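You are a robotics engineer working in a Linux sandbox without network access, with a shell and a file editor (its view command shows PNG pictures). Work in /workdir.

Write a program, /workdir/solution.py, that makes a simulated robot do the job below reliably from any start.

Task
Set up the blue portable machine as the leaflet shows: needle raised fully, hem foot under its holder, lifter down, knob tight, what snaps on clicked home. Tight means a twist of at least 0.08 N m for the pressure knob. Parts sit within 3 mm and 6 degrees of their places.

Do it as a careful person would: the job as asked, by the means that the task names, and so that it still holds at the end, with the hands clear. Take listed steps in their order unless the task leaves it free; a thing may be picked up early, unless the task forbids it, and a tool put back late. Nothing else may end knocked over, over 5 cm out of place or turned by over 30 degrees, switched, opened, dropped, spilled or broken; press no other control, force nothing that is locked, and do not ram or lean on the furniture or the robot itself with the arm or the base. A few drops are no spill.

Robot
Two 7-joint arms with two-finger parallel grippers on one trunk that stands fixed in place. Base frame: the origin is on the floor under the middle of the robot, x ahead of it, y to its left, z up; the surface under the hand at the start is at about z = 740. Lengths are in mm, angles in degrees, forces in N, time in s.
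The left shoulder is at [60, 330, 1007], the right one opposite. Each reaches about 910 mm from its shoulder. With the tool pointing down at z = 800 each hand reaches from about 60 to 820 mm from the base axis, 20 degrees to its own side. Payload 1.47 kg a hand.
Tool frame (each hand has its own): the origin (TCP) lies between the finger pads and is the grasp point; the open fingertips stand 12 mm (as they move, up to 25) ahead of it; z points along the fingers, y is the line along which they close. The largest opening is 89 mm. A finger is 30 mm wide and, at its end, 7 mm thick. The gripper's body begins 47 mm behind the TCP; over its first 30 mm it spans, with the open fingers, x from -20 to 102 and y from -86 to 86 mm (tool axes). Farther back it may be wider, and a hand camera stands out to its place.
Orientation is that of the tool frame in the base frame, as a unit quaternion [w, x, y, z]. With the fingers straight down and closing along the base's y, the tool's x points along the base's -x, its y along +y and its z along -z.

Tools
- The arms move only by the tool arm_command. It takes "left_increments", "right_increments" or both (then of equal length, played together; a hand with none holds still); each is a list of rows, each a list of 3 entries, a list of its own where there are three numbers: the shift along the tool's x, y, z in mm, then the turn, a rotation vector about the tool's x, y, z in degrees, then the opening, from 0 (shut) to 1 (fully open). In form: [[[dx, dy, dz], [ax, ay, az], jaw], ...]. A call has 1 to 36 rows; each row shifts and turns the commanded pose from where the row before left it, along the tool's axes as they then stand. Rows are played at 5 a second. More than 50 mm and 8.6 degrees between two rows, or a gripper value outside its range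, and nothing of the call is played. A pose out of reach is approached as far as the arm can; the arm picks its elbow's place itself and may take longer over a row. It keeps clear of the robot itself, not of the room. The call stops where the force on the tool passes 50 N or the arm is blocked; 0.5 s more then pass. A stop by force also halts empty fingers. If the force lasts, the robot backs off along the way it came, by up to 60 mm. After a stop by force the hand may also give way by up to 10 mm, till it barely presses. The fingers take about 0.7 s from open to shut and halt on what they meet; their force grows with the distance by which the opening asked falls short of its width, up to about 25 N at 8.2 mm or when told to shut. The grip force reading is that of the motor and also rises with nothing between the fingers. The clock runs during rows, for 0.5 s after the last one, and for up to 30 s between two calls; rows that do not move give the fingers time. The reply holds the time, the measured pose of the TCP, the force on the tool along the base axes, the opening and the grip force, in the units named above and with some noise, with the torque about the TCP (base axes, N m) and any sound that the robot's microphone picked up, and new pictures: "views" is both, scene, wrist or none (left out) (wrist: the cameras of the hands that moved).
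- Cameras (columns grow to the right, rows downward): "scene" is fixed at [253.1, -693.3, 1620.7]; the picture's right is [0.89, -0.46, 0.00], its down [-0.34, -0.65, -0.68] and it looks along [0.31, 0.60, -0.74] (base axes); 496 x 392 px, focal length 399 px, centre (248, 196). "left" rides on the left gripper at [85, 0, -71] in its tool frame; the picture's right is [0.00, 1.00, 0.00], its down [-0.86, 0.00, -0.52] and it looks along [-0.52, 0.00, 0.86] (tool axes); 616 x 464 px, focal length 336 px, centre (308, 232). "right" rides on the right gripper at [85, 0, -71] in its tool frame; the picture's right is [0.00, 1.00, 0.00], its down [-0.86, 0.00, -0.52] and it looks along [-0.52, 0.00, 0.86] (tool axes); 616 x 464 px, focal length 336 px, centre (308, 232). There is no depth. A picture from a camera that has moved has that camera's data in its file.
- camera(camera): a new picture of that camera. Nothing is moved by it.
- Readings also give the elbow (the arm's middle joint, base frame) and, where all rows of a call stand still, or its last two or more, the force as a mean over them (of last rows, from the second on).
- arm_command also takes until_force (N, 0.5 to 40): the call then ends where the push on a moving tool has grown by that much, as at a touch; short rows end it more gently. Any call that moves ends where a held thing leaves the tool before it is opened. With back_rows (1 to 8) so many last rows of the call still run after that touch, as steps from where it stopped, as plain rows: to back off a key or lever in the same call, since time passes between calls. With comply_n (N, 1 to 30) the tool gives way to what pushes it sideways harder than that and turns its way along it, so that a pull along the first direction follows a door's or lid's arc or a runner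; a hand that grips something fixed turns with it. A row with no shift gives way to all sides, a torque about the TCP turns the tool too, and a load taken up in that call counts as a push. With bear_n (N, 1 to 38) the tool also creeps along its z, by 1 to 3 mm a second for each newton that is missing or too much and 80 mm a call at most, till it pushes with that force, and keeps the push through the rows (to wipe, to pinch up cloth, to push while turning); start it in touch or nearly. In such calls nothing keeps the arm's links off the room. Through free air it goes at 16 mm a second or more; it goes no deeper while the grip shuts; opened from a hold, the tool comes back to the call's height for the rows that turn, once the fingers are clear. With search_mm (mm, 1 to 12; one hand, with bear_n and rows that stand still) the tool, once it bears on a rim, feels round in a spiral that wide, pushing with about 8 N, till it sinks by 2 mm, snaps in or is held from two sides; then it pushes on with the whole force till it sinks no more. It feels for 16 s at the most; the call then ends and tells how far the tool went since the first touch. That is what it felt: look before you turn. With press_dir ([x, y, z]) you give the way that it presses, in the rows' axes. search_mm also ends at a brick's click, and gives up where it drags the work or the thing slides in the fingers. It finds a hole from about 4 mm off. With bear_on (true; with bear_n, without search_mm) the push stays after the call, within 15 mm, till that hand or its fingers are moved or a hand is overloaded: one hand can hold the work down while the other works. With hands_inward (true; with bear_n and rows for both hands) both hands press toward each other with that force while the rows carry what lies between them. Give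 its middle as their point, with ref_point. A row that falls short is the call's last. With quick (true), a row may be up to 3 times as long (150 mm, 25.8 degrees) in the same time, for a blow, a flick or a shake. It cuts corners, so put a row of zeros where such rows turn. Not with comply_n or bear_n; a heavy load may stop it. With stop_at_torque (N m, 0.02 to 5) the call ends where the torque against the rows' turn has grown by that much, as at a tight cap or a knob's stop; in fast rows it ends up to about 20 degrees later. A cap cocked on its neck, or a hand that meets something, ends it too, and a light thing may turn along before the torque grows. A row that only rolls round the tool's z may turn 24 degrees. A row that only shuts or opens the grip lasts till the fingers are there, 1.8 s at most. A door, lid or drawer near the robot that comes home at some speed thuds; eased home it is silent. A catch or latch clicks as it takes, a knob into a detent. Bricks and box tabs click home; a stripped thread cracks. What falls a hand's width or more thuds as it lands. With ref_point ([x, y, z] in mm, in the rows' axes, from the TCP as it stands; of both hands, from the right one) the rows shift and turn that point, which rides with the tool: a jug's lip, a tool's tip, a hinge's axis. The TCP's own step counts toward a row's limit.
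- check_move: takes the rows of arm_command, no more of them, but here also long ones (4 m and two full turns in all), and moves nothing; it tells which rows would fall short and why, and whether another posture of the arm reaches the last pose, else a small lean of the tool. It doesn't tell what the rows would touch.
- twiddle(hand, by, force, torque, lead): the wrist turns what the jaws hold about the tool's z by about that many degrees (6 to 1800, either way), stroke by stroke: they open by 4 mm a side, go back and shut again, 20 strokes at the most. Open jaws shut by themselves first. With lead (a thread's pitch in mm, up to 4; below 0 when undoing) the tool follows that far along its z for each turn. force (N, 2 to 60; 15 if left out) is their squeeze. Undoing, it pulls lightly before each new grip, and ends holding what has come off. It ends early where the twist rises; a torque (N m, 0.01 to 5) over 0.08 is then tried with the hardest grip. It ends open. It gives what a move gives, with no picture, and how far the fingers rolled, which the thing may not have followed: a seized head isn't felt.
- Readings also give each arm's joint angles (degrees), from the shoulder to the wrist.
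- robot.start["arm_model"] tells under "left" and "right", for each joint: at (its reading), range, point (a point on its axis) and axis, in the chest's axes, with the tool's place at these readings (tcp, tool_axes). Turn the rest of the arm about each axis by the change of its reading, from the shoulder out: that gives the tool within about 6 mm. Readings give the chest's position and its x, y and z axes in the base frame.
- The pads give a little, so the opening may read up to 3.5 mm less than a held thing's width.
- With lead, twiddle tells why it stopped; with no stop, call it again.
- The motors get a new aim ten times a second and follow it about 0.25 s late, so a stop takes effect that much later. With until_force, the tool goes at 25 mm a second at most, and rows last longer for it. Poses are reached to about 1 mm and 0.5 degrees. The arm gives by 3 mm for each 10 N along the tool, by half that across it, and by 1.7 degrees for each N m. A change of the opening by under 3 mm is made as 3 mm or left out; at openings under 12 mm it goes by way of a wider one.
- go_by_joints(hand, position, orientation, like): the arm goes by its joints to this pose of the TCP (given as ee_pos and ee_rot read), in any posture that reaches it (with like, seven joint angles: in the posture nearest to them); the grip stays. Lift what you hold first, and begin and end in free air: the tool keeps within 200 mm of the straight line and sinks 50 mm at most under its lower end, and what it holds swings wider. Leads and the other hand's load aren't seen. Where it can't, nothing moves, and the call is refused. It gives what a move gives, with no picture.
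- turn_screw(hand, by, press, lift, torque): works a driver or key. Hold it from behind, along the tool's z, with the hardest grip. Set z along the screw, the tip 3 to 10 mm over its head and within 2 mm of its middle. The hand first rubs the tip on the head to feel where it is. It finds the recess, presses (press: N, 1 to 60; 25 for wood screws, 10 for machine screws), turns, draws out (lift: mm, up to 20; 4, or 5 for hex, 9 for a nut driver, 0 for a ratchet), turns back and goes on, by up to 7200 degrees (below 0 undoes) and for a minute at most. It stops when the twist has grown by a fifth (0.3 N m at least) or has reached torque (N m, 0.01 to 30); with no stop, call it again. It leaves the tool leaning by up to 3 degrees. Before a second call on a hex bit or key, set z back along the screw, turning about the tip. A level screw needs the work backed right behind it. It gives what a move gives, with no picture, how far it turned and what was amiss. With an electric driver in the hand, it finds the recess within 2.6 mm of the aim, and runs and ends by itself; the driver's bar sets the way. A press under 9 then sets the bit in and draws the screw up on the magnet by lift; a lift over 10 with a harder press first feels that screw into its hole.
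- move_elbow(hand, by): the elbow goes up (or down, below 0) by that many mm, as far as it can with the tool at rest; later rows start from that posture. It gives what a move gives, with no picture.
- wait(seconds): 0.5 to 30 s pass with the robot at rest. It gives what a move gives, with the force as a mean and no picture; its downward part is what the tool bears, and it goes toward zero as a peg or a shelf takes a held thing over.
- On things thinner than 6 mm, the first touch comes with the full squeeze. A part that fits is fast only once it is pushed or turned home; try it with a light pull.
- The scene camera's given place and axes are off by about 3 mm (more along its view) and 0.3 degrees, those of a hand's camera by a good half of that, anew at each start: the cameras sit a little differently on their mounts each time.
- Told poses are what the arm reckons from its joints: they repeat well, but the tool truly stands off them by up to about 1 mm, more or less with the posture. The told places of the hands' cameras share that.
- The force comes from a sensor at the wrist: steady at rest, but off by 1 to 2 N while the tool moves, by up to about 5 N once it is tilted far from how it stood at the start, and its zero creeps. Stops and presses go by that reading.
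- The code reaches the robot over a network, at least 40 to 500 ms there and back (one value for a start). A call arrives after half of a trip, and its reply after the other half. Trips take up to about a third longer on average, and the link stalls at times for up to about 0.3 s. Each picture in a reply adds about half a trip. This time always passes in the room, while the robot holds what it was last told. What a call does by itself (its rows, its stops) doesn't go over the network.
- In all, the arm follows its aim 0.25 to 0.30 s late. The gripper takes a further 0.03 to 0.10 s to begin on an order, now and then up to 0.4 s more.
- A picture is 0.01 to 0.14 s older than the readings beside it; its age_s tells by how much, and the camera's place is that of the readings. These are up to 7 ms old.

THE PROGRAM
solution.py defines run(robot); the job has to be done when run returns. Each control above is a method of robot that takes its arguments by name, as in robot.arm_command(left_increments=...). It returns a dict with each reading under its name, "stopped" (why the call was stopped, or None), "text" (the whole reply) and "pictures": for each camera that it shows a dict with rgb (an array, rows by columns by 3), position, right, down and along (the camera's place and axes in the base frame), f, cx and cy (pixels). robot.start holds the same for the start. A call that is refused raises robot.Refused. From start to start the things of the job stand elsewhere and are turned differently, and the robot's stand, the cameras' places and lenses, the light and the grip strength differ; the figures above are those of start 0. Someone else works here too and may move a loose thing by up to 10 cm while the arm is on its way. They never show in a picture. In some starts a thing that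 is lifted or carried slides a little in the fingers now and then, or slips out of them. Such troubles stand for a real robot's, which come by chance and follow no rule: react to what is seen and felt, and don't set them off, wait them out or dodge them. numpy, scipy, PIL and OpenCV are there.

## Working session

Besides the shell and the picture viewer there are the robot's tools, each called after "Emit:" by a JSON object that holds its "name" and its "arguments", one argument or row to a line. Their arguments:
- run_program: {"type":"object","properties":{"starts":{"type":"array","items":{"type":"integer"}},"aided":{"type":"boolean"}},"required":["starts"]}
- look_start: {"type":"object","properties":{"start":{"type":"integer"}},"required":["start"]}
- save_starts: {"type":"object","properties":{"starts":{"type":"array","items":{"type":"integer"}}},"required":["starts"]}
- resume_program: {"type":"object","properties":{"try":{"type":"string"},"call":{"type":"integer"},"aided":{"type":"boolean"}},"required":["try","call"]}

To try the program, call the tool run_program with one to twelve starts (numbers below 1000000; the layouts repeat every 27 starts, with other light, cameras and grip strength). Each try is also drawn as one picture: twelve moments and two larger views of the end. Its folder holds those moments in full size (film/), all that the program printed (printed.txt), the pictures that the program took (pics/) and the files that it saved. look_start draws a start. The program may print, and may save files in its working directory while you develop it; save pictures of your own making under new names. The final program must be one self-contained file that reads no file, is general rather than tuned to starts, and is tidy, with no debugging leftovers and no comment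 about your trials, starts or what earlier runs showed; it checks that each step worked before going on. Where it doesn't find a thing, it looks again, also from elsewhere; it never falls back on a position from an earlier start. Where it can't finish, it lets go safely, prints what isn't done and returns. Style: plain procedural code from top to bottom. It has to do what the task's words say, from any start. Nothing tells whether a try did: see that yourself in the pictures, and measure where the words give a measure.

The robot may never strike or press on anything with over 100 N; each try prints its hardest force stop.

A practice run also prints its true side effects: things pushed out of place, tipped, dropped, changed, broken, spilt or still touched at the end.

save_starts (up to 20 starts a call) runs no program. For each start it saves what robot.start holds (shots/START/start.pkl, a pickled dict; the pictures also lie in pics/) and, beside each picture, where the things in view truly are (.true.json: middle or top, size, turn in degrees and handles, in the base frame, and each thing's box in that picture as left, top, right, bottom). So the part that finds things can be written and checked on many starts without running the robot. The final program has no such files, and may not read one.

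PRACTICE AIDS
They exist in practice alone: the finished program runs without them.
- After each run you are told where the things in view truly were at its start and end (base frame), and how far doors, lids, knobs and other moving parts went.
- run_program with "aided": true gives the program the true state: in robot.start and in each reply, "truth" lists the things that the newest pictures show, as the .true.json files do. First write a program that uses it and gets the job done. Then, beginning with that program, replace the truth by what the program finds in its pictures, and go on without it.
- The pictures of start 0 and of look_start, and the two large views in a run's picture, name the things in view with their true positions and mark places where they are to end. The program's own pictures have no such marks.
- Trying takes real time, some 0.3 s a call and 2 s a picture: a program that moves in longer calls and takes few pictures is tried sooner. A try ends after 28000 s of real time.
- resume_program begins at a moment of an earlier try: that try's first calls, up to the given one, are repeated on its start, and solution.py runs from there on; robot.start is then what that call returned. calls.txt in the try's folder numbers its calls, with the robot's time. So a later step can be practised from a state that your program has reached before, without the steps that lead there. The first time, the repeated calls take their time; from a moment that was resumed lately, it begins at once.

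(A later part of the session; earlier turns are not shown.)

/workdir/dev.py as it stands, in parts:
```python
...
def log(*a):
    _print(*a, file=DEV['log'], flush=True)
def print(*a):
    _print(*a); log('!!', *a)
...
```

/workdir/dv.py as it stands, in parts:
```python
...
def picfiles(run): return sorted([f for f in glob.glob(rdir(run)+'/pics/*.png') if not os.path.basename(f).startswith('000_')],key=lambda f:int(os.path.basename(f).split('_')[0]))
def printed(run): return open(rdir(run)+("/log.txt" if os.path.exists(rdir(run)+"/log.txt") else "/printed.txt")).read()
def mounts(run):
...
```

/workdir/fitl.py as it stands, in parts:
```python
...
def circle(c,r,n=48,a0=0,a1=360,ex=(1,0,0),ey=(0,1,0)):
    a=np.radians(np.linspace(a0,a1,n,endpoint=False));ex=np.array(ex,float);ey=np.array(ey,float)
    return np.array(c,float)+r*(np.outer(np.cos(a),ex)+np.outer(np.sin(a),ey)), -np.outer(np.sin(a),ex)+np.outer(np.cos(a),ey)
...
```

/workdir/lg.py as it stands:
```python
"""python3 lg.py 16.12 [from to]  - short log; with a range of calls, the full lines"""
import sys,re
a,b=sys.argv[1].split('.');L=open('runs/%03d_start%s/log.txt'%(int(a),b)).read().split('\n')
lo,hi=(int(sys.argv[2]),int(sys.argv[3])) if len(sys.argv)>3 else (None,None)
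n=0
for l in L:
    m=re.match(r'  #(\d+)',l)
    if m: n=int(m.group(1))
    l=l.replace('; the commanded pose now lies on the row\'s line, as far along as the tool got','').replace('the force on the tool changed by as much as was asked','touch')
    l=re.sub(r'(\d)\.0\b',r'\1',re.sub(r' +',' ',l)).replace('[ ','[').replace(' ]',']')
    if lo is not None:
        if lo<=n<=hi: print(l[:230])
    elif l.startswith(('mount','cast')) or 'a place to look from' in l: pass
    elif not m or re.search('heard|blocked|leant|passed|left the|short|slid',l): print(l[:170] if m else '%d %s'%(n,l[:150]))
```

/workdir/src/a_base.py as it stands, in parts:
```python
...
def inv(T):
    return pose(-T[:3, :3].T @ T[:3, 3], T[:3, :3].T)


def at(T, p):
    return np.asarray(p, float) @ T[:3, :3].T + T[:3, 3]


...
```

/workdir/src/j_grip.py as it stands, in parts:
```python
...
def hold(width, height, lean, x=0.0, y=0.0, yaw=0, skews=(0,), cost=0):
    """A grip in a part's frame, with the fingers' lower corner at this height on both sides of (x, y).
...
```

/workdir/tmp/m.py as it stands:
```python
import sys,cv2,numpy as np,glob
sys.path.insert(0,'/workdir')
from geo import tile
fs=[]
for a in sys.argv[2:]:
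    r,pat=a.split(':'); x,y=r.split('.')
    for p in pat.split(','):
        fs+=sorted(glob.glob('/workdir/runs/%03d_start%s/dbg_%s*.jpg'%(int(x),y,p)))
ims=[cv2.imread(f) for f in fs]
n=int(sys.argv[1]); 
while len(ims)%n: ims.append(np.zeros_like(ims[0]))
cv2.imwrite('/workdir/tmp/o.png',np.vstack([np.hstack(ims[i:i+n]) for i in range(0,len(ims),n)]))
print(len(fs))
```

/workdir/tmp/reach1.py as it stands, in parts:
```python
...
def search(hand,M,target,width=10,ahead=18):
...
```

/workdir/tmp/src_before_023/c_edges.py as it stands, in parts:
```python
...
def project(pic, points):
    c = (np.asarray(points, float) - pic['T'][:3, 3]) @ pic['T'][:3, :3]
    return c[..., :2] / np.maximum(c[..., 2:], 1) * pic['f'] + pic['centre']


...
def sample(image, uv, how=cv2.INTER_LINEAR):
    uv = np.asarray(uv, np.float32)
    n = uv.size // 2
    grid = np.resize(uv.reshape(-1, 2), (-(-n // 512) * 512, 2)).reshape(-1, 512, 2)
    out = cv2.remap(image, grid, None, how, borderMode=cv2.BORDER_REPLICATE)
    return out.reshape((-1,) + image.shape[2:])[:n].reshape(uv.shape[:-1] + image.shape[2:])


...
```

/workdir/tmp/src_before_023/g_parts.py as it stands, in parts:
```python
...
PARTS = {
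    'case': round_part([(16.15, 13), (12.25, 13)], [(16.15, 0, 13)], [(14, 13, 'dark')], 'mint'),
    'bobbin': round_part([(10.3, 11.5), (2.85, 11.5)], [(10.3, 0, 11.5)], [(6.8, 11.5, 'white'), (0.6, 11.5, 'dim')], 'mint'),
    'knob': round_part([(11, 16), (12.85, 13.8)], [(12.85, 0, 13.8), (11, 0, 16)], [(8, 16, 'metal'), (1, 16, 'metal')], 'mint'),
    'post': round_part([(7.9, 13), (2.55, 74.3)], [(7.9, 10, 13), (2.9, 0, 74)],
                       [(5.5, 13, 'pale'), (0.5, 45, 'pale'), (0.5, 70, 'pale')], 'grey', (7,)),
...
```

View /workdir/runs/030_start12/film.png

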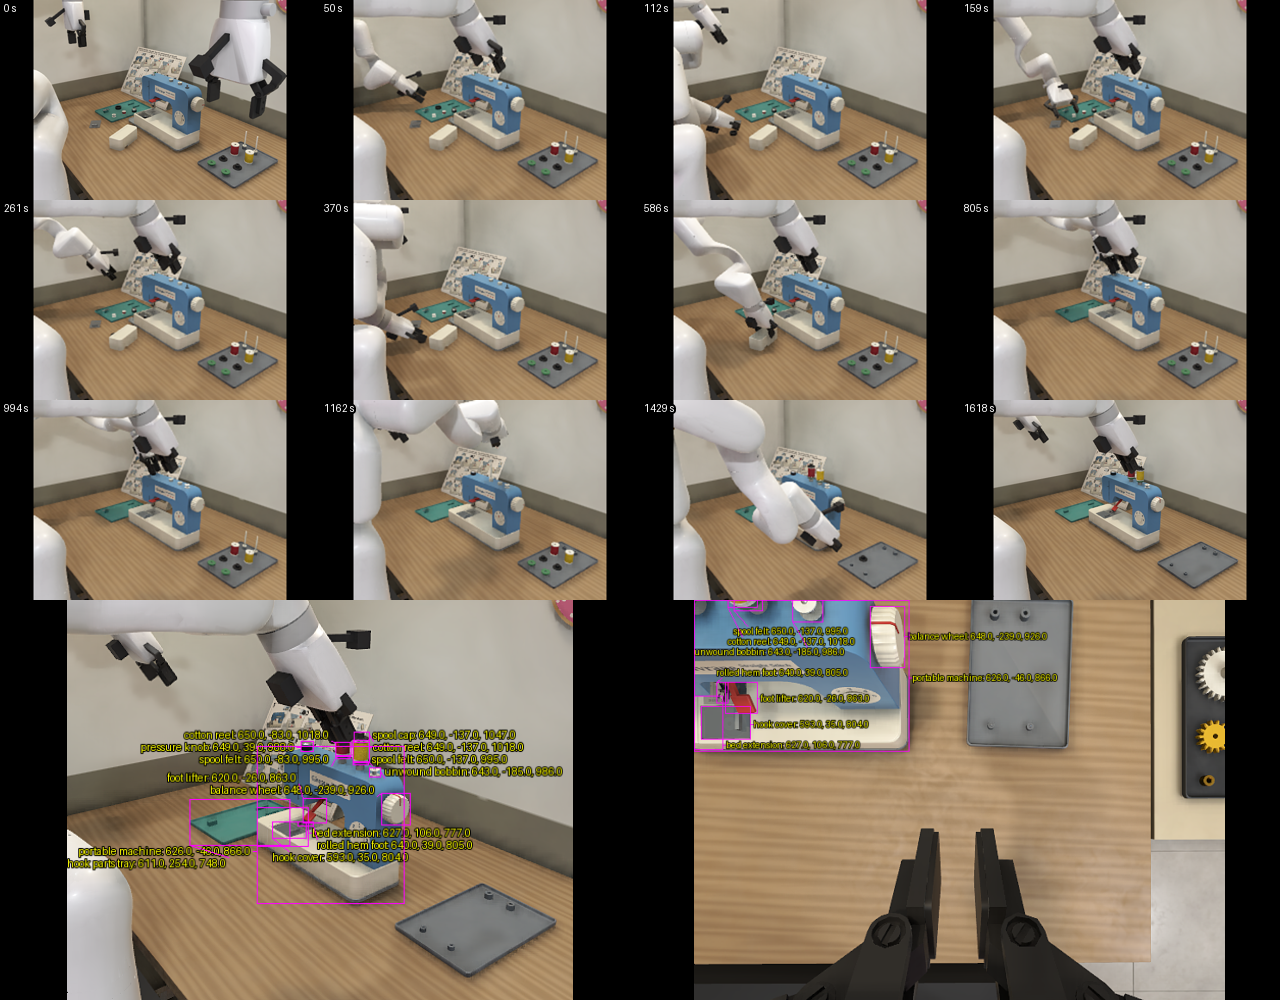

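```bash
cd /workdir; python3 lg.py 30.12 | grep -v "OTHER POST\|^[0-9]* notice\|height\|held moved\|twist\|refused" | cut -c1-150 | head -60;  python3 lg.py 30.12 | tail -40
```

```text
11 machine [593.63, 35.28, 740, -0.07]
23 ===== fit bobbin case call 23 t 43 cpu 19
24 begin_at the bobbin case 0.8s ('left', 'cost 436', 'head -34 lean 52', [-30, 30, 2, 141, -69, -47, 10])
27 locate case [600. 288.7 744. 0. 0. 0.] 0.89 
30 locate case [600.2 288.7 744. 0. 0. 0.] 0.81 
45 begin_at a bare place on the table 8.1s ('left', 'cost 13', 'head 59 lean 52', [67, 19, -7, 129, -45, 70, 150])
54 begin_at the bobbin case 1.0s ('right', 'cost 436', 'head 24 lean 51', [82, 32, 4, 140, 67, -51, -10])
57 locate case [374.7 115.1 740. -0. 0. -0.] 0.86 
60 locate case [374.6 115.2 740. -0. 0. 60.1] 0.81 
77 begin_at a bare place on the table 2.2s ('right', 'cost 14', 'head -40 lean 52', [64, 41, 0, 94, -54, 72, 134])
86 begin_at the bobbin case 0.9s ('left', 'cost 444', 'head -92 lean 52', [12, 18, -10, 134, 72, 60, -146])
89 locate case [463.5 76.3 740. 0. 0. 0.] 0.84 
92 locate case [463.4 76.1 740. 0. 0. -40.] 0.89 
110 begin_at a bare place on the table 3.4s ('left', 'cost 14', 'head 40 lean 52', [47, 15, 6, 136, -68, 61, 146])
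119 begin_at the bobbin case 0.5s ('right', 'cost 425', 'head 34 lean 51', [67, 29, 1, 148, 34, -50, -2])
122 locate case [434.1 113.5 740. -0. 0. -0.] 0.82 
125 locate case [434.2 113.6 740. -0. 0. 40.2] 0.91 
135 !! Trying again: the bobbin case cannot be gripped as it has to be
143 begin_at a bare place on the table 3.4s ('right', 'cost 12', 'head -60 lean 52', [61, 44, 2, 88, -43, 86, 142])
153 begin_at the bobbin case 0.5s ('left', 'cost 447', 'head -68 lean 52', [-5, 27, 4, 154, -68, -50, -2])
156 locate case [433.3 36.3 740. 0. 0. 0.] 0.88 
159 locate case [433.3 36.2 740. 0. 0. -60.] 0.81 
175 begin_at a bare place on the table 4.3s ('left', 'cost 14', 'head 19 lean 52', [60, 9, -2, 144, -81, 51, 146])
184 begin_at the bobbin case 0.7s ('right', 'cost 437', 'head 19 lean 51', [85, 31, -2, 143, 68, -48, -6])
187 locate case [403.1 74.8 740. -0. 0. -0.] 0.90 
190 locate case [403.5 75. 740. 0. 0. 20.] 0.82 
206 begin_at a bare place on the table 7.2s ('right', 'cost 12', 'head -39 lean 51', [69, 30, 1, 112, -52, 72, 142])
213 begin_at the bobbin case 0.7s ('right', 'cost 444', 'head -10 lean 52', [64, 18, 15, 133, -73, 61, 146])
216 locate case [374. 35. 740. 0. 0. 0.] 0.92 
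219 locate case [374. 35. 740. -0. 0. -40.1] 0.94 
232 begin_at a bare place on the table 1.4s ('right', 'cost 14', 'head -39 lean 52', [39, 9, 0, 145, -80, 52, 146])
241 begin_at the bobbin case 0.8s ('left', 'cost 434', 'head -37 lean 51', [70, 36, -2, 129, 37, -39, -10])
244 locate case [464.2 -204. 740. 0. 0. 0.] 0.77 
247 locate case [464.3 -204. 740. 0. 0. -39.9] 0.80 
257 !! Trying again: the bobbin case cannot be gripped as it has to be
259 begin_at the place of the bobbin case 0.2s ('left', 'cost 61', 'head 0 lean 52', [56, 31, -2, 124, 76, -40, -30])
261 marks [-0. 0.5 0.5 0.1] 0.85 M [593.6 35.8 740.5] 0.07
277 begin_at the place of the bobbin case 0.1s ('left', 'cost 56', 'head 0 lean 52', [56, 31, -2, 125, 75, -40, -30])
279 inspect [0.7 0.4 0.2 -0.1 0.5 0.] 0.78
279 fitted bobbin case [0.7 0.4 0.2 -0.1 0.5 0.] clicks 0
279 ===== fit wound bobbin call 279 t 460 cpu 96
281 begin_at the wound bobbin 0.6s ('left', 'cost 48', 'head 18 lean 52', [41, 32, 2, 140, 67, -50, -10])
284 locate bobbin [593.4 219. 744. 0. -0. -0.] 1.00 
287 locate bobbin [593.2 218.9 744. 0. -0. 0.] 0.97 
296 begin_at the place of the wound bobbin 0.2s ('left', 'cost 50', 'head 0 lean 51', [58, 31, -4, 124, 76, -40, -30])
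298 marks [-0.3 0. 0.8 0.] 0.85 M [593.3 35.8 740.8] 0.08
308 begin_at the place of the wound bobbin 0.1s ('left', 'cost 52', 'head 0 lean 51', [58, 31, -4, 124, 76, -40, -30])
310 inspect [-0.4 0.4 1.8 -0. -0.4 -0.] 0.96
310 fitted wound bobbin [-0.4 0.4 1.8 -0. -0.4 -0.] clicks 0
310 ===== fit hook cover call 310 t 493 cpu 98
319 begin_at the hook cover 1.3s ('right', 'cost 181', 'head -32 lean 52', [76, 50, -4, 75, -48, 79, 126])
322 locate cover [423.6 198.5 740. 0. -0. -33.2] 0.94 
325 locate cover [423.6 198.5 740. 0. -0. -33.] 0.89 
335 begin_at the place of the hook cover 0.1s ('right', 'cost 49', 'head 0 lean 51', [53, 18, -10, 124, -96, 31, 130])
337 marks [0. -1.2 0.4 0.1] 0.85 M [593.3 34.6 740.4] 0.15
351 begin_at the place of the hook cover 0.1s ('right', 'cost 47', 'head 0 lean 51', [51, 18, -8, 124, -96, 31, 130])
353 inspect [0.1 -0.3 1.1 1.2 0.8 0.2] 0.96
 #356 t561 r [583.2 35.1 828.7] F [-1.3 -0.7 2.4] tz -0.03 w 0 until_force=28 heard: snap | stopped in row 13 (right hand): touch
358 pressed 28
358 begin_at the place of the hook cover 0.1s ('right', 'cost 47', 'head 0 lean 51', [50, 18, -6, 124, -97, 31, 129])
958 marks [0.3 -0.1 0.3 0.3] 0.78 M [592.3 35.6 740.3] 0.26
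961 held moved [-0. 0. 0.2 -0. 0. -0.] 0.84
965  height 18.5
967  height 2.2
 #968 t1466 r [643.2 -138.7 1072.5] F [-4.3 -1. 14.1] tz -0.00 w 14.8 until_force=18 heard: snap
969  height 1
972 begin_at the place of the right spool cap 0.1s ('right', 'cost 3', 'head 18 lean 40', [8, -10, 10, 122, 5, 28, -4])
974 inspect [-0.7 -0.3 3.1 0.3 -0.5 -0.] 0.80
980 pressed 28
980 begin_at the place of the right spool cap 0.1s ('right', 'cost 3', 'head 18 lean 40', [8, -10, 10, 122, 5, 28, -4])
982 inspect [-0.8 -0.4 3. 0.3 -0.4 0.] 0.78
982 fitted right spool cap [-0.8 -0.4 3. 0.3 -0.4 0.] clicks 6
982 ===== raise_needle call 982 t 1484 cpu 148
985 begin_at the wheel 0.2s ('right', 'cost 9', 'head -63 lean 30', [6, 31, 3, 70, -1, 85, 98])
988 marks [-0.7 1.4 0.1 0.1] 0.92 M [591.1 36.8 740.1] 0.39
991 mark 332.5802151148025
997 mark 12.648356668475685
1003 mark 56.54492065450519
1009 mark 100.12034780828658
1014 mark 88.74153307416852
1015 ===== fit hem foot call 1015 t 1526 cpu 149
1016  OTHER POSTURE [9, -28, 1, 123, -3, 68, 100] [47, 4, -5, 114, -44, 63, 119] [41, 4, 1, 114, -44, 63, 119]
1019 begin_at the hem foot 0.6s ('right', 'cost 89', 'head 2 lean 69', [79, 56, -9, 80, -81, 57, 130])
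1022 notice 1.6s foot(525,286,754|3 0.82)
1022 locate foot [524.3 286.5 756. -0. 0. 3.3] 0.79 
1025 locate foot [524.3 286.4 756. -0. 0. 2.4] 0.75 
1040 begin_at the place of the hem foot 0.4s ('right', 'cost 78', 'head 0 lean 68', [61, 50, -4, 107, 70, -56, -22])
1042 held moved [-0.2 -0.6 -0. 0. 0. 0.6] 0.70
1042 marks [2.6 -2.3 0.1 -0.3] 0.82 M [593.7 34.8 740.1] 0.12
1045 held moved [0.3 -0.3 -0.2 -0. 0.1 0.6] 0.58
1045 marks [-0.3 0.1 0.1 -0.1] 0.77 M [593.5 34.9 740.1] 0.03
1054 begin_at the place of the hem foot 0.1s ('right', 'cost 63', 'head -1 lean 68', [61, 50, -3, 106, 70, -56, -22])
1056 inspect [0. -0.7 2.8 0. 0.2 3.1] 0.62
1056 fitted hem foot [0. -0.7 2.8 0. 0.2 3.1] clicks 6
1056 ===== lower_lifter call 1056 t 1579 cpu 152
1062 begin_at the lifter 0.5s ('left', 'cost 94', 'head 0 lean 92', [36, 26, 24, 132, -124, 87, 154])
1065 lifter 1
1079 lifter 49.42857142857143
1081 ===== END t 1618 cpu 153
1081 
```

```bash
cd /workdir && ls runs/030_start12 | grep -v "^dbg\|^state"; python3 lg.py 30.12 1040 1081 | cut -c1-170; python3 - <<'E'
from dv import *
ims=[]
for r in ('30.12','30.4','30.7'):
    fs=picfiles(r)
    for f in fs[-3:]:
        ims.append(cv2.imread(f))
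cv2.imwrite('tmp/o.png',np.vstack([np.hstack(ims[i:i+3]) for i in (0,3,6)]))
E
```

```text
calls.txt
film
film.png
log.txt
pics
printed.txt
solution.py
 #1040 t1563 r [561.5 38.2 849.4] F [-0.5 0. 0.6] tz -0.02 w 10.8 
begin_at the place of the hem foot 0.4s ('right', 'cost 78', 'head 0 lean 68', [61, 50, -4, 107, 70, -56, -22])
 #1041 t1564 r [560.9 38.4 850.1] F [-0.5 0.2 0.4] tz -0.03 w 10.8 
 #1042 P127 picture right w 10.8
held moved [-0.2 -0.6 -0. 0. 0. 0.6] 0.70
marks [2.6 -2.3 0.1 -0.3] 0.82 M [593.7 34.8 740.1] 0.12
 #1043 t1565 r [593. 36.3 833.3] F [-0.6 0.1 0.2] tz -0.02 w 10.8 
 #1044 t1566 r [592.8 36.3 833.3] F [-0.7 0.1 0.1] tz -0.01 w 10.8 
 #1045 P128 picture right w 10.8
held moved [0.3 -0.3 -0.2 -0. 0.1 0.6] 0.58
marks [-0.3 0.1 0.1 -0.1] 0.77 M [593.5 34.9 740.1] 0.03
 #1046 t1567 r [610.1 36.6 827.4] F [-0.5 0. 0.2] tz -0.01 w 10.8 
 #1047 t1568 r [609.9 36.8 827.3] F [-0.5 0.4 0.2] tz -0.02 w 10.8 
 #1048 t1569 r [609.9 36.6 827.3] F [-0.2 -0.1 0.1] tz -0.02 w 10.8 
 #1049 t1570 r [609.9 36.6 827.3] F [-0.1 0. 0.2] tz -0.00 w 10.8 
 #1050 t1573 r [621. 37.5 826.6] F [-0.9 -0.5 0.2] tz -0.03 w 10.8 until_force=3 
 #1051 t1574 r [621.1 37.5 826.8] F [-0.9 -0.3 0.2] tz -0.03 w 10.8 until_force=3 stopped in row 2 (right hand): touch
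 #1052 t1575 r [621.6 38.1 826.5] F [-0.3 -0.1 0.3] tz -0.02 w 14.8 
 #1053 t1577 r [592.2 36.1 833.8] F [-0.3 0.2 0.4] tz -0.01 w 14.8 
 #1054 t1578 r [561.4 38. 850.] F [-0.3 0.2 0.2] tz 0.00 w 14.8 
begin_at the place of the hem foot 0.1s ('right', 'cost 63', 'head -1 lean 68', [61, 50, -3, 106, 70, -56, -22])
 #1055 t1579 r [561.4 38. 850.1] F [-0.5 0.2 0.1] tz 0.00 w 14.8 
 #1056 P129 picture right w 14.8
inspect [0. -0.7 2.8 0. 0.2 3.1] 0.62
fitted hem foot [0. -0.7 2.8 0. 0.2 3.1] clicks 6
===== lower_lifter call 1056 t 1579 cpu 152
 #1057 t1581 r [488.8 -15.2 890.] F [-0.4 0.2 0.3] tz -0.02 w 14.8 travel 
 #1058 t1583 r [541.5 -42.9 1099.8] F [-0.2 0.3 -0.1] tz 0.01 w 14.8 
 #1059 t1585 r [349.3 -317.5 1169.6] F [-0.1 0.3 -0.2] tz -0.01 w 14.8 
 #1060 t1587 r [439.7 -313. 1129.5] F [-0.6 0.1 0.5] tz -0.02 w 14.8 
 #1061 t1590 l [498.6 274.6 1002.3] F [-1.5 1.1 -0.8] tz -0.01 w 88.8 travel 
 #1062 t1592 l [503.2 -29.3 915.3] F [-0.9 0.8 -1.3] tz -0.04 w 88.8 
begin_at the lifter 0.5s ('left', 'cost 94', 'head 0 lean 92', [36, 26, 24, 132, -124, 87, 154])
 #1063 t1593 l [503.6 -28.5 915.2] F [-0.8 1.1 -1.4] tz -0.04 w 88.8 
 #1064 t1594 l [503.7 -28.5 915.1] F [-0.9 1. -1.4] tz -0.03 w 88.8 
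 #1065 P130 picture left w 88.8
lifter 1
 #1066 t1596 l [503.7 -28.5 915.1] F [-0.8 1.1 -1.4] tz -0.04 w 0 
 #1067 t1598 l [573.4 -28.7 916.] F [-0.7 1.1 -1.8] tz -0.04 w 0 
 #1068 t1599 l [572.5 -29.9 907.7] F [-0.9 1.2 -1.4] tz -0.03 w 0 until_force=15 
 #1069 t1601 l [572.8 -28.9 898.3] F [-0.6 1.4 -0.8] tz -0.04 w 0 until_force=15 
 #1070 t1602 l [574.3 -29.5 890.4] F [-0.7 1.3 -0.8] tz -0.03 w 0 until_force=15 
 #1071 t1603 l [576.5 -29.1 883.2] F [-0.6 1.1 -1.1] tz -0.03 w 0 until_force=15 
 #1072 t1605 l [580.5 -29.3 874.3] F [-0.8 1.3 -1.5] tz -0.03 w 0 until_force=15 
 #1073 t1606 l [582.7 -29.4 871.3] F [-8.6 4.4 4.9] tz 0.01 w 0 until_force=15 
 #1074 t1607 l [582.5 -29.4 871.7] F [-1.6 1.5 0.3] tz -0.03 w 0 
 #1075 t1608 l [582.4 -29.5 871.6] F [-2.6 1.8 0.8] tz -0.03 w 0 until_force=15 stopped in row 4 (left hand): touch
 #1076 t1611 l [505. -28.8 914.9] F [-0.7 1.3 -1.4] tz -0.03 w 0 
 #1077 t1613 l [505. -29.5 915.3] F [-0.5 1. -1.3] tz -0.03 w 88.8 
 #1078 t1613 l [505. -29.5 915.3] F [-0.6 1. -1.2] tz -0.03 w 88.8 
 #1079 P131 picture left w 88.8
lifter 49.42857142857143
 #1080 t1616 l [499.1 273.9 1003.3] F [-1.2 0.9 -0.6] tz -0.02 w 88.8 travel 
 #1081 t1618 l [440.2 313.1 1130.2] F [-0.8 0.6 -0.3] tz -0.05 w 88.8 
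===== END t 1618 cpu 153
```

View /workdir/tmp/o.png

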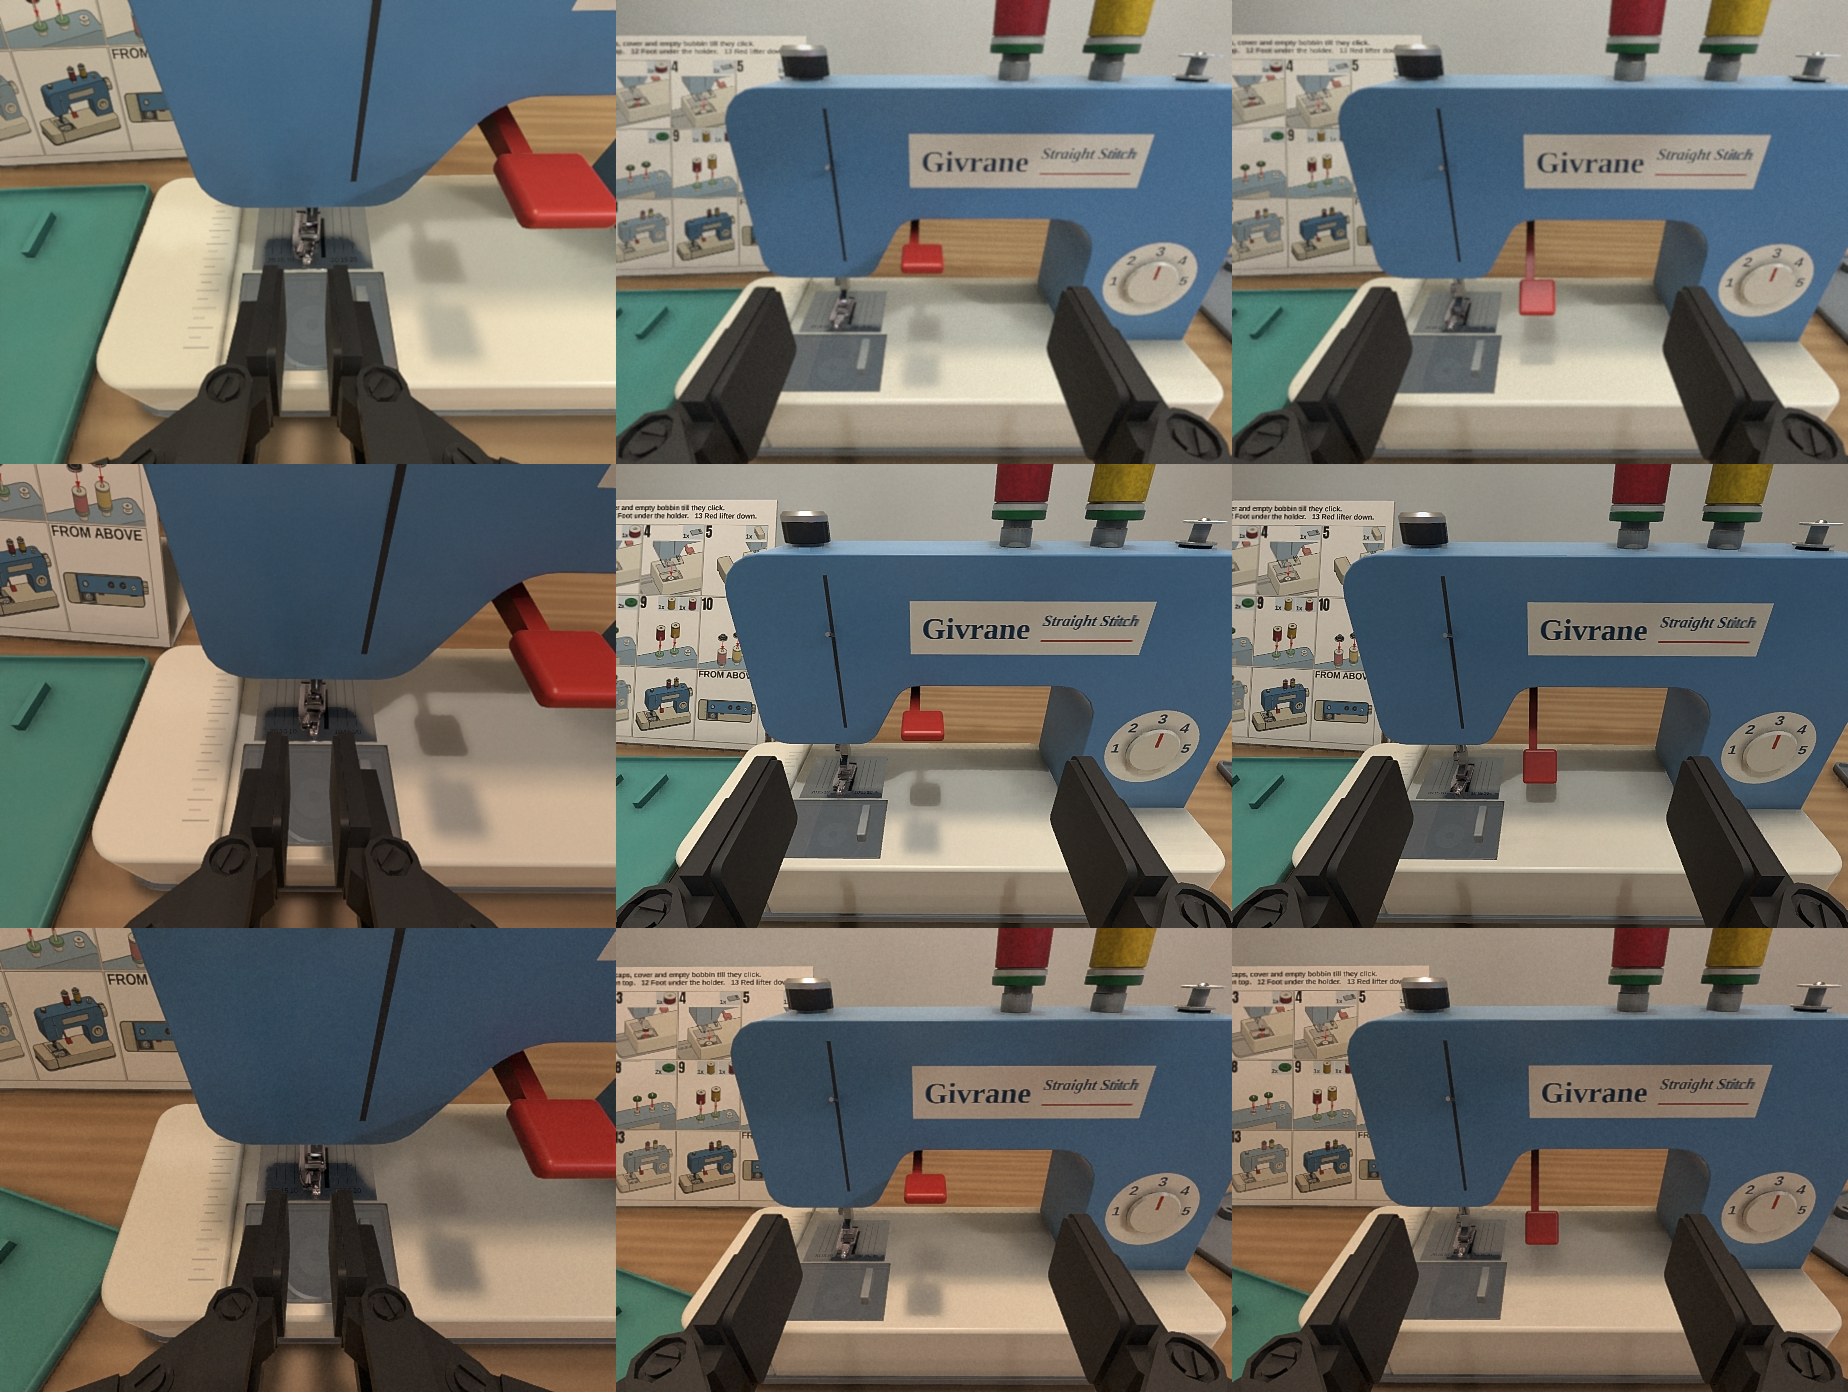

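```bash
cd /workdir && for r in 30.4 30.6 30.7; do python3 lg.py $r | sed -n '/fit hem foot/,$p' | grep -v "OTHER\|refused" | cut -c1-140; done; ls runs/030_start12/dbg_12[4-9]*;  python3 tmp/m.py 4 30.12:125,126,127,128,129
```

```text
754 ===== fit hem foot call 754 t 1131 cpu 83
757 begin_at the hem foot 0.5s ('right', 'cost 95', 'head 0 lean 69', [85, 61, -17, 73, -70, 58, 126])
760 notice 1.5s foot(519,291,754|1 0.83)
760 locate foot [518.9 291.8 756. -0. 0. 0.9] 0.70 
763 locate foot [518.7 291.8 756. -0. 0. 0.7] 0.81 
775 begin_at the place of the hem foot 0.2s ('right', 'cost 71', 'head 0 lean 68', [47, 28, 2, 118, -114, 50, 146])
777 held moved [0. -0.5 -0.1 0. 0. 0.8] 0.83
777 marks [0.3 -3. 0.2 -0.2] 0.78 M [592.5 35.5 740.2] -0.07
780 held moved [0.3 0.1 -0.4 0. 0.1 -0.3] 0.75
780 marks [-0.1 -0.5 0.1 0.2] 0.89 M [592.4 34.9 740.1] 0.12
788 begin_at the place of the hem foot 0.1s ('right', 'cost 64', 'head 0 lean 69', [46, 28, 2, 118, -115, 51, 146])
790 inspect [0.1 1.4 3.2 0. -0. -0.8] 0.73
790 fitted hem foot [0.1 1.4 3.2 0. -0. -0.8] clicks 6
790 ===== lower_lifter call 790 t 1176 cpu 86
794 begin_at the lifter 0.4s ('left', 'cost 94', 'head 0 lean 92', [36, 26, 25, 131, -123, 87, 154])
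797 lifter 0
 #804 t1199 l [579.9 -28.7 875.8] F [-0.5 -0.1 -1.] tz 0.02 w 0 until_force=15 heard: click
810 lifter 49
812 ===== END t 1211 cpu 86
812 
760 ===== fit hem foot call 760 t 1241 cpu 64
764 begin_at the hem foot 0.5s ('right', 'cost 112', 'head 7 lean 68', [90, 56, -20, 82, -76, 50, 130])
767 notice 1.6s foot(489,316,755|7 0.83)
767 locate foot [488.9 316.1 756. -0. 0. 7.9] 0.83 
770 locate foot [489. 315.9 756. -0. 0. 8.1] 0.78 
785 begin_at the place of the hem foot 0.4s ('right', 'cost 77', 'head 0 lean 68', [54, 50, 4, 105, 68, -60, -26])
787 held moved [0.7 0.5 -0.4 -0. 0.1 -0.] 0.56
787 marks [-0.3 -2.4 0.5 -0.2] 0.80 M [593. 35.4 740.5] -0.39
790 held moved [0.1 0. -0.4 -0. 0.1 -0.] 0.78
790 marks [0.3 -0. 0.1 -0.1] 0.76 M [593.3 35.5 740.1] -0.54
799 begin_at the place of the hem foot 0.1s ('right', 'cost 65', 'head 0 lean 69', [55, 50, 4, 105, 68, -60, -26])
801 inspect [-0.7 -0.4 0.7 -0. 0.2 1.1] 0.71
801 fitted hem foot [-0.7 -0.4 0.7 -0. 0.2 1.1] clicks 6
801 ===== lower_lifter call 801 t 1299 cpu 68
807 begin_at the lifter 0.6s ('left', 'cost 94', 'head 0 lean 92', [35, 26, 25, 132, -124, 88, 154])
810 lifter 0
 #817 t1327 l [579.5 -27.6 875.6] F [-2.3 0.3 -1.3] tz 0.01 w 0 until_force=15 heard: click
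823 lifter 51.5
825 ===== END t 1340 cpu 68
825 
715 ===== fit hem foot call 715 t 1024 cpu 59
717 begin_at the hem foot 0.5s ('left', 'cost 440', 'head 162 lean 44', [30, 54, -37, 72, 13, 104, 154])
720 notice 1.6s foot(461,336,757|-18 0.91)
720 locate foot [461.1 336.2 756. 0. -0. -18.3] 0.91 
723 locate foot [461.2 336.1 756. -0. -0. -18.4] 0.93 
736 held moved [0.1 0.8 -0.2 -0. 0. -0.5] 0.71
742 begin_at a bare place on the table 0.4s ('left', 'cost 36', 'head -119 lean 44', [12, 12, -2, 137, 50, 61, -146])
744 held moved [-0. 0.6 -0.5 -0. 0. 0.7] 0.86
752 begin_at the hem foot 0.4s ('left', 'cost 130', 'head 59 lean 67', [82, 39, -11, 110, -38, 86, 154])
755 notice 1.5s foot(371,115,747|59 0.74)
755 locate foot [373.7 119.7 740. -0. 0. 60.6] 0.65 
758 locate foot [373.8 119.7 740. -0. 0. 60.5] 0.73 
775 begin_at the place of the hem foot 0.2s ('left', 'cost 74', 'head 0 lean 66', [50, 42, 1, 123, 57, -58, -14])
777 held moved [0.2 0.8 -0.4 -0. 0.1 0.2] 0.72
777 marks [-0. -3. 0.6 -0.1] 0.88 M [593. 34.9 740.6] -0.33
780 held moved [0.3 0. -0.6 0. 0.2 -0.4] 0.87
780 marks [0.5 -0. 0.1 0.3] 0.62 M [593.6 34.6 740.1] -0.06
789 begin_at the place of the hem foot 0.1s ('left', 'cost 61', 'head 0 lean 67', [50, 41, 1, 124, 57, -58, -14])
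791 inspect [-0.4 1.2 -0.3 0. -0.1 0.7] 0.81
791 fitted hem foot [-0.4 1.2 -0.3 0. -0.1 0.7] clicks 6
791 ===== lower_lifter call 791 t 1125 cpu 65
796 begin_at the lifter 0.5s ('left', 'cost 96', 'head 0 lean 92', [38, 26, 23, 132, -123, 87, 154])
799 lifter 1
 #806 t1148 l [580.2 -29.4 875.4] F [-3.1 1.9 0.9] tz 0.01 w 0 until_force=15 heard: click
812 lifter 51
814 ===== END t 1161 cpu 66
814 
runs/030_start12/dbg_125_loc.jpg
runs/030_start12/dbg_126_loc.jpg
runs/030_start12/dbg_127_held.jpg
runs/030_start12/dbg_127_marks.jpg
runs/030_start12/dbg_128_held.jpg
runs/030_start12/dbg_128_marks.jpg
runs/030_start12/dbg_129_insp.jpg
7
```

View /workdir/tmp/o.png

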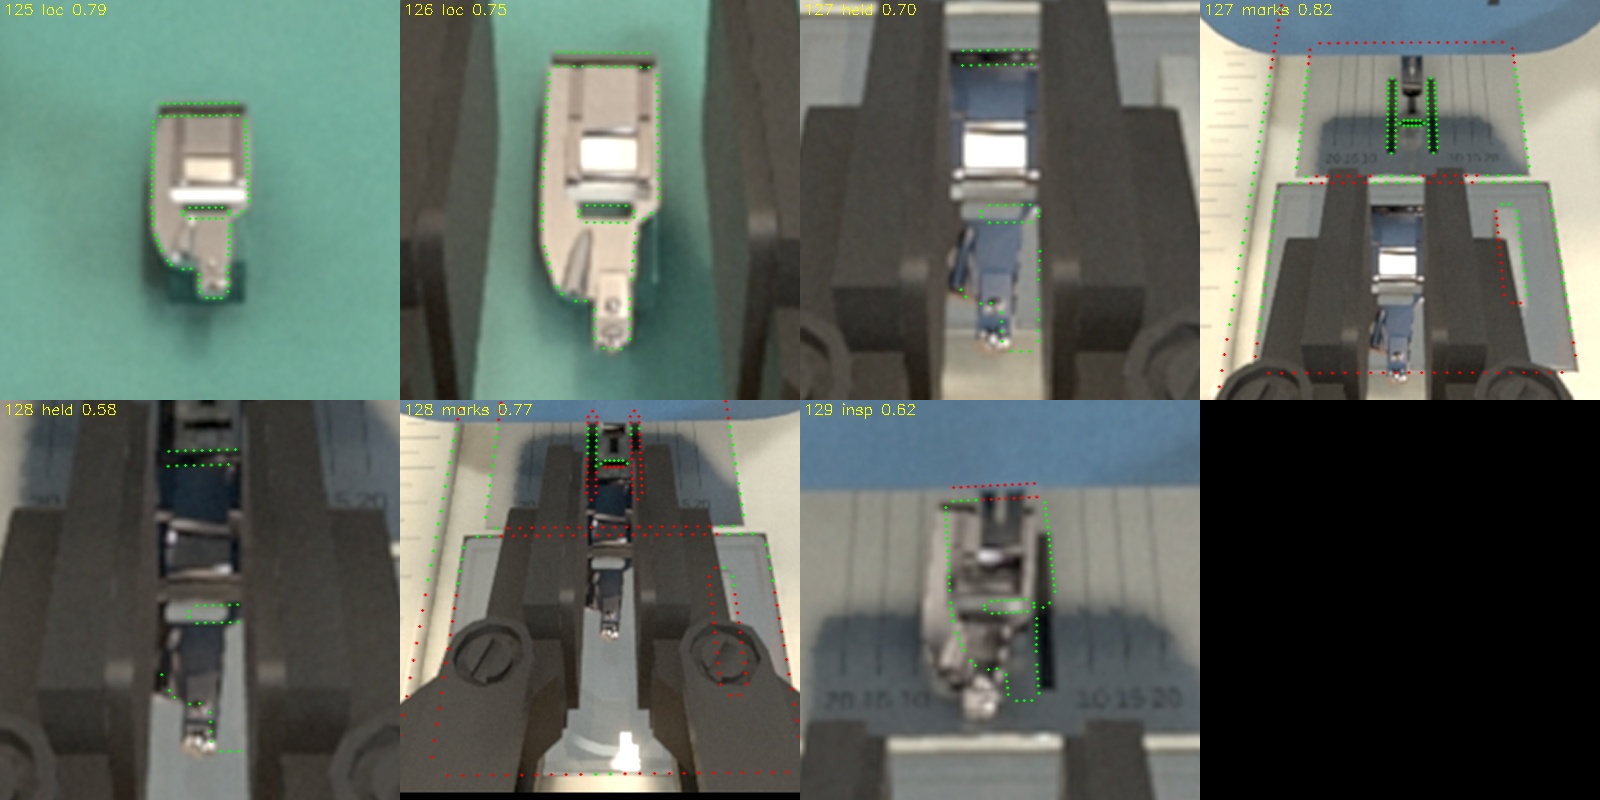

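```bash
cd /workdir && cat > tmp/footpics.py <<'E'
from dv import *
import re
def footpics():
    out=[]
    for d in sorted(glob.glob('runs/0[2-9][0-9]_*')):
        if not os.path.exists(d+'/log.txt'): continue
        r='%d.%s'%(int(d[5:8]),d.split('start')[1])
        L=open(d+'/log.txt').read()
        i=L.find('fit hem foot')
        if i<0 or int(d[5:8])<25: continue
        L=L[i:]; j=L.find('=====',10); L=L[:j] if j>0 else L
        lines=L.split('\n')
        for k,l in enumerate(lines):
            m=re.search(r'P(\d+) picture',l)
            if m:
                tag=lines[k+1].split(' ')[0]
                out.append((r,int(m.group(1)),tag,lines[k+1],lines[k+2]))
    return out
E
python3 - <<'E'
exec(open('tmp/footpics.py').read())
for o in footpics():
    if o[2] in('held','inspect'): print(o[0],o[1],re.sub(' +',' ',o[3])[:60],'|',re.sub(' +',' ',o[4])[:80])
E
```

```text
28.15 12 held moved [-0.1 -1.2 -0.1 0. -0. 1.2] 0.61 |  #72 t116 l [ 467.9 86.1 1000.7] F [ 0. -0.2 0.4] tz 0.01 w 10.9 travel 
28.15 13 held moved [ 0. -0.6 -0.2 0. 0. 0.6] 0.60 |  #79 t126 l [341.7 277.5 778.3] F [ 0.2 0.3 -0.6] tz 0.02 w 10.9 
28.15 16 held moved [ 0.3 0.8 -0.2 -0. 0.1 -0. ] 0.72 | marks [ 2.2 0. 0.2 -0.3] 0.93 M [593.2 185.5 740.2] -0.02
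28.15 17 held moved [-0.3 0. 0. -0. -0. 0.3] 0.55 | marks [ 0. -0.3 0.2 -0. ] 0.86 M [593.2 185.2 740.2] -0.02
28.15 18 inspect [-0.8 -0.2 2.3 -0. -0.2 1.7] 0.58 | fitted hem foot [-0.8 -0.2 2.3 -0. -0.2 1.7] clicks 0
28.7 12 held moved [-0.4 0.4 -0.6 0. -0. 0. ] 0.74 |  #70 t100 l [287.1 79.7 940.5] F [-1.7 0.9 1. ] tz 0.01 w 10.8 travel 
28.7 13 held moved [ 0. 0.4 -0.3 -0. -0. 0.8] 0.84 |  #78 t110 l [381.5 128.7 777.9] F [ 1.3 -0.9 -0.8] tz -0.00 w 10.8 
28.7 16 held moved [-0.1 1.1 -0.2 -0. 0. -0.3] 0.75 | marks [ 0.1 -1. 0.3 -0.1] 1.00 M [593. 34.9 740.3] -0.15
28.7 17 held moved [-0.1 0.1 -0.1 0. 0. -0.4] 0.74 | marks [ 0.1 -0.3 0.1 0. ] 0.87 M [593.2 34.5 740.1] -0.14
28.7 18 inspect [-0.3 0.1 -1.8 0. 0.1 0.7] 0.72 | fitted hem foot [-0.3 0.1 -1.8 0. 0.1 0.7] clicks 0
30.12 127 held moved [-0.2 -0.6 -0. 0. 0. 0.6] 0.70 | marks [ 2.6 -2.3 0.1 -0.3] 0.82 M [593.7 34.8 740.1] 0.12
30.12 128 held moved [ 0.3 -0.3 -0.2 -0. 0.1 0.6] 0.58 | marks [-0.3 0.1 0.1 -0.1] 0.77 M [593.5 34.9 740.1] 0.03
30.12 129 inspect [ 0. -0.7 2.8 0. 0.2 3.1] 0.62 | fitted hem foot [ 0. -0.7 2.8 0. 0.2 3.1] clicks 6
30.4 94 held moved [ 0. -0.5 -0.1 0. 0. 0.8] 0.83 | marks [ 0.3 -3. 0.2 -0.2] 0.78 M [592.5 35.5 740.2] -0.07
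30.4 95 held moved [ 0.3 0.1 -0.4 0. 0.1 -0.3] 0.75 | marks [-0.1 -0.5 0.1 0.2] 0.89 M [592.4 34.9 740.1] 0.12
30.4 96 inspect [ 0.1 1.4 3.2 0. -0. -0.8] 0.73 | fitted hem foot [ 0.1 1.4 3.2 0. -0. -0.8] clicks 6
30.6 92 held moved [ 0.7 0.5 -0.4 -0. 0.1 -0. ] 0.56 | marks [-0.3 -2.4 0.5 -0.2] 0.80 M [593. 35.4 740.5] -0.39
30.6 93 held moved [ 0.1 0. -0.4 -0. 0.1 -0. ] 0.78 | marks [ 0.3 -0. 0.1 -0.1] 0.76 M [593.3 35.5 740.1] -0.54
30.6 94 inspect [-0.7 -0.4 0.7 -0. 0.2 1.1] 0.71 | fitted hem foot [-0.7 -0.4 0.7 -0. 0.2 1.1] clicks 6
30.7 88 held moved [ 0.1 0.8 -0.2 -0. 0. -0.5] 0.71 |  #737 t1055 l [285.8 82.1 939.4] F [-1.8 1.7 0.5] tz -0.00 w 12.0 travel 
30.7 89 held moved [-0. 0.6 -0.5 -0. 0. 0.7] 0.86 |  #745 t1065 l [382.4 130.4 777.8] F [ 0.9 -1.2 -1.1] tz -0.02 w 12.0 
30.7 92 held moved [ 0.2 0.8 -0.4 -0. 0.1 0.2] 0.72 | marks [-0. -3. 0.6 -0.1] 0.88 M [593. 34.9 740.6] -0.33
30.7 93 held moved [ 0.3 0. -0.6 0. 0.2 -0.4] 0.87 | marks [ 0.5 -0. 0.1 0.3] 0.62 M [593.6 34.6 740.1] -0.06
30.7 94 inspect [-0.4 1.2 -0.3 0. -0.1 0.7] 0.81 | fitted hem foot [-0.4 1.2 -0.3 0. -0.1 0.7] clicks 6
```

```bash
cd /workdir && python3 - <<'E'
exec(open('tmp/footpics.py').read())
G0=hold(11,1,69,2)['G']
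ims=[]
for o in footpics():
    if o[2]=='held':
        p=pic(o[0],o[1])
        lean=np.degrees(np.arccos(-p['tool'][2,2]))
        if lean<60: continue
        G=hold(11,1,lean,2)['G']
        P=p['tool']@inv(G)
        # rectified view from above, z=1.5
        xs=np.arange(26,-26,-0.1); ys=np.arange(13,-13,-0.1)
        grid=np.stack(np.broadcast_arrays(xs[:,None],ys[None,:],1.2),-1)
        im=sample(p['rgb'],project(p,at(P,grid)),cv2.INTER_CUBIC)[:,:,::-1]
        im=np.clip(255*(im/255.*1.3)**0.75,0,255).astype(np.uint8).copy()
        for x,y,_ in PARTS['foot']['edges'][:,:3]: cv2.circle(im,(int((13-y)*10),int((26-x)*10)),1,(0,255,0),-1)
        cv2.putText(im,'%s %d w%.1f'%(o[0],o[1],p['width']),(2,14),0,0.5,(0,255,255),1)
        ims.append(im)
while len(ims)%6: ims.append(0*ims[0])
cv2.imwrite('tmp/o.png',np.vstack([np.hstack(ims[i:i+6]) for i in range(0,len(ims),6)]))
E
```

```text
(no output)
```

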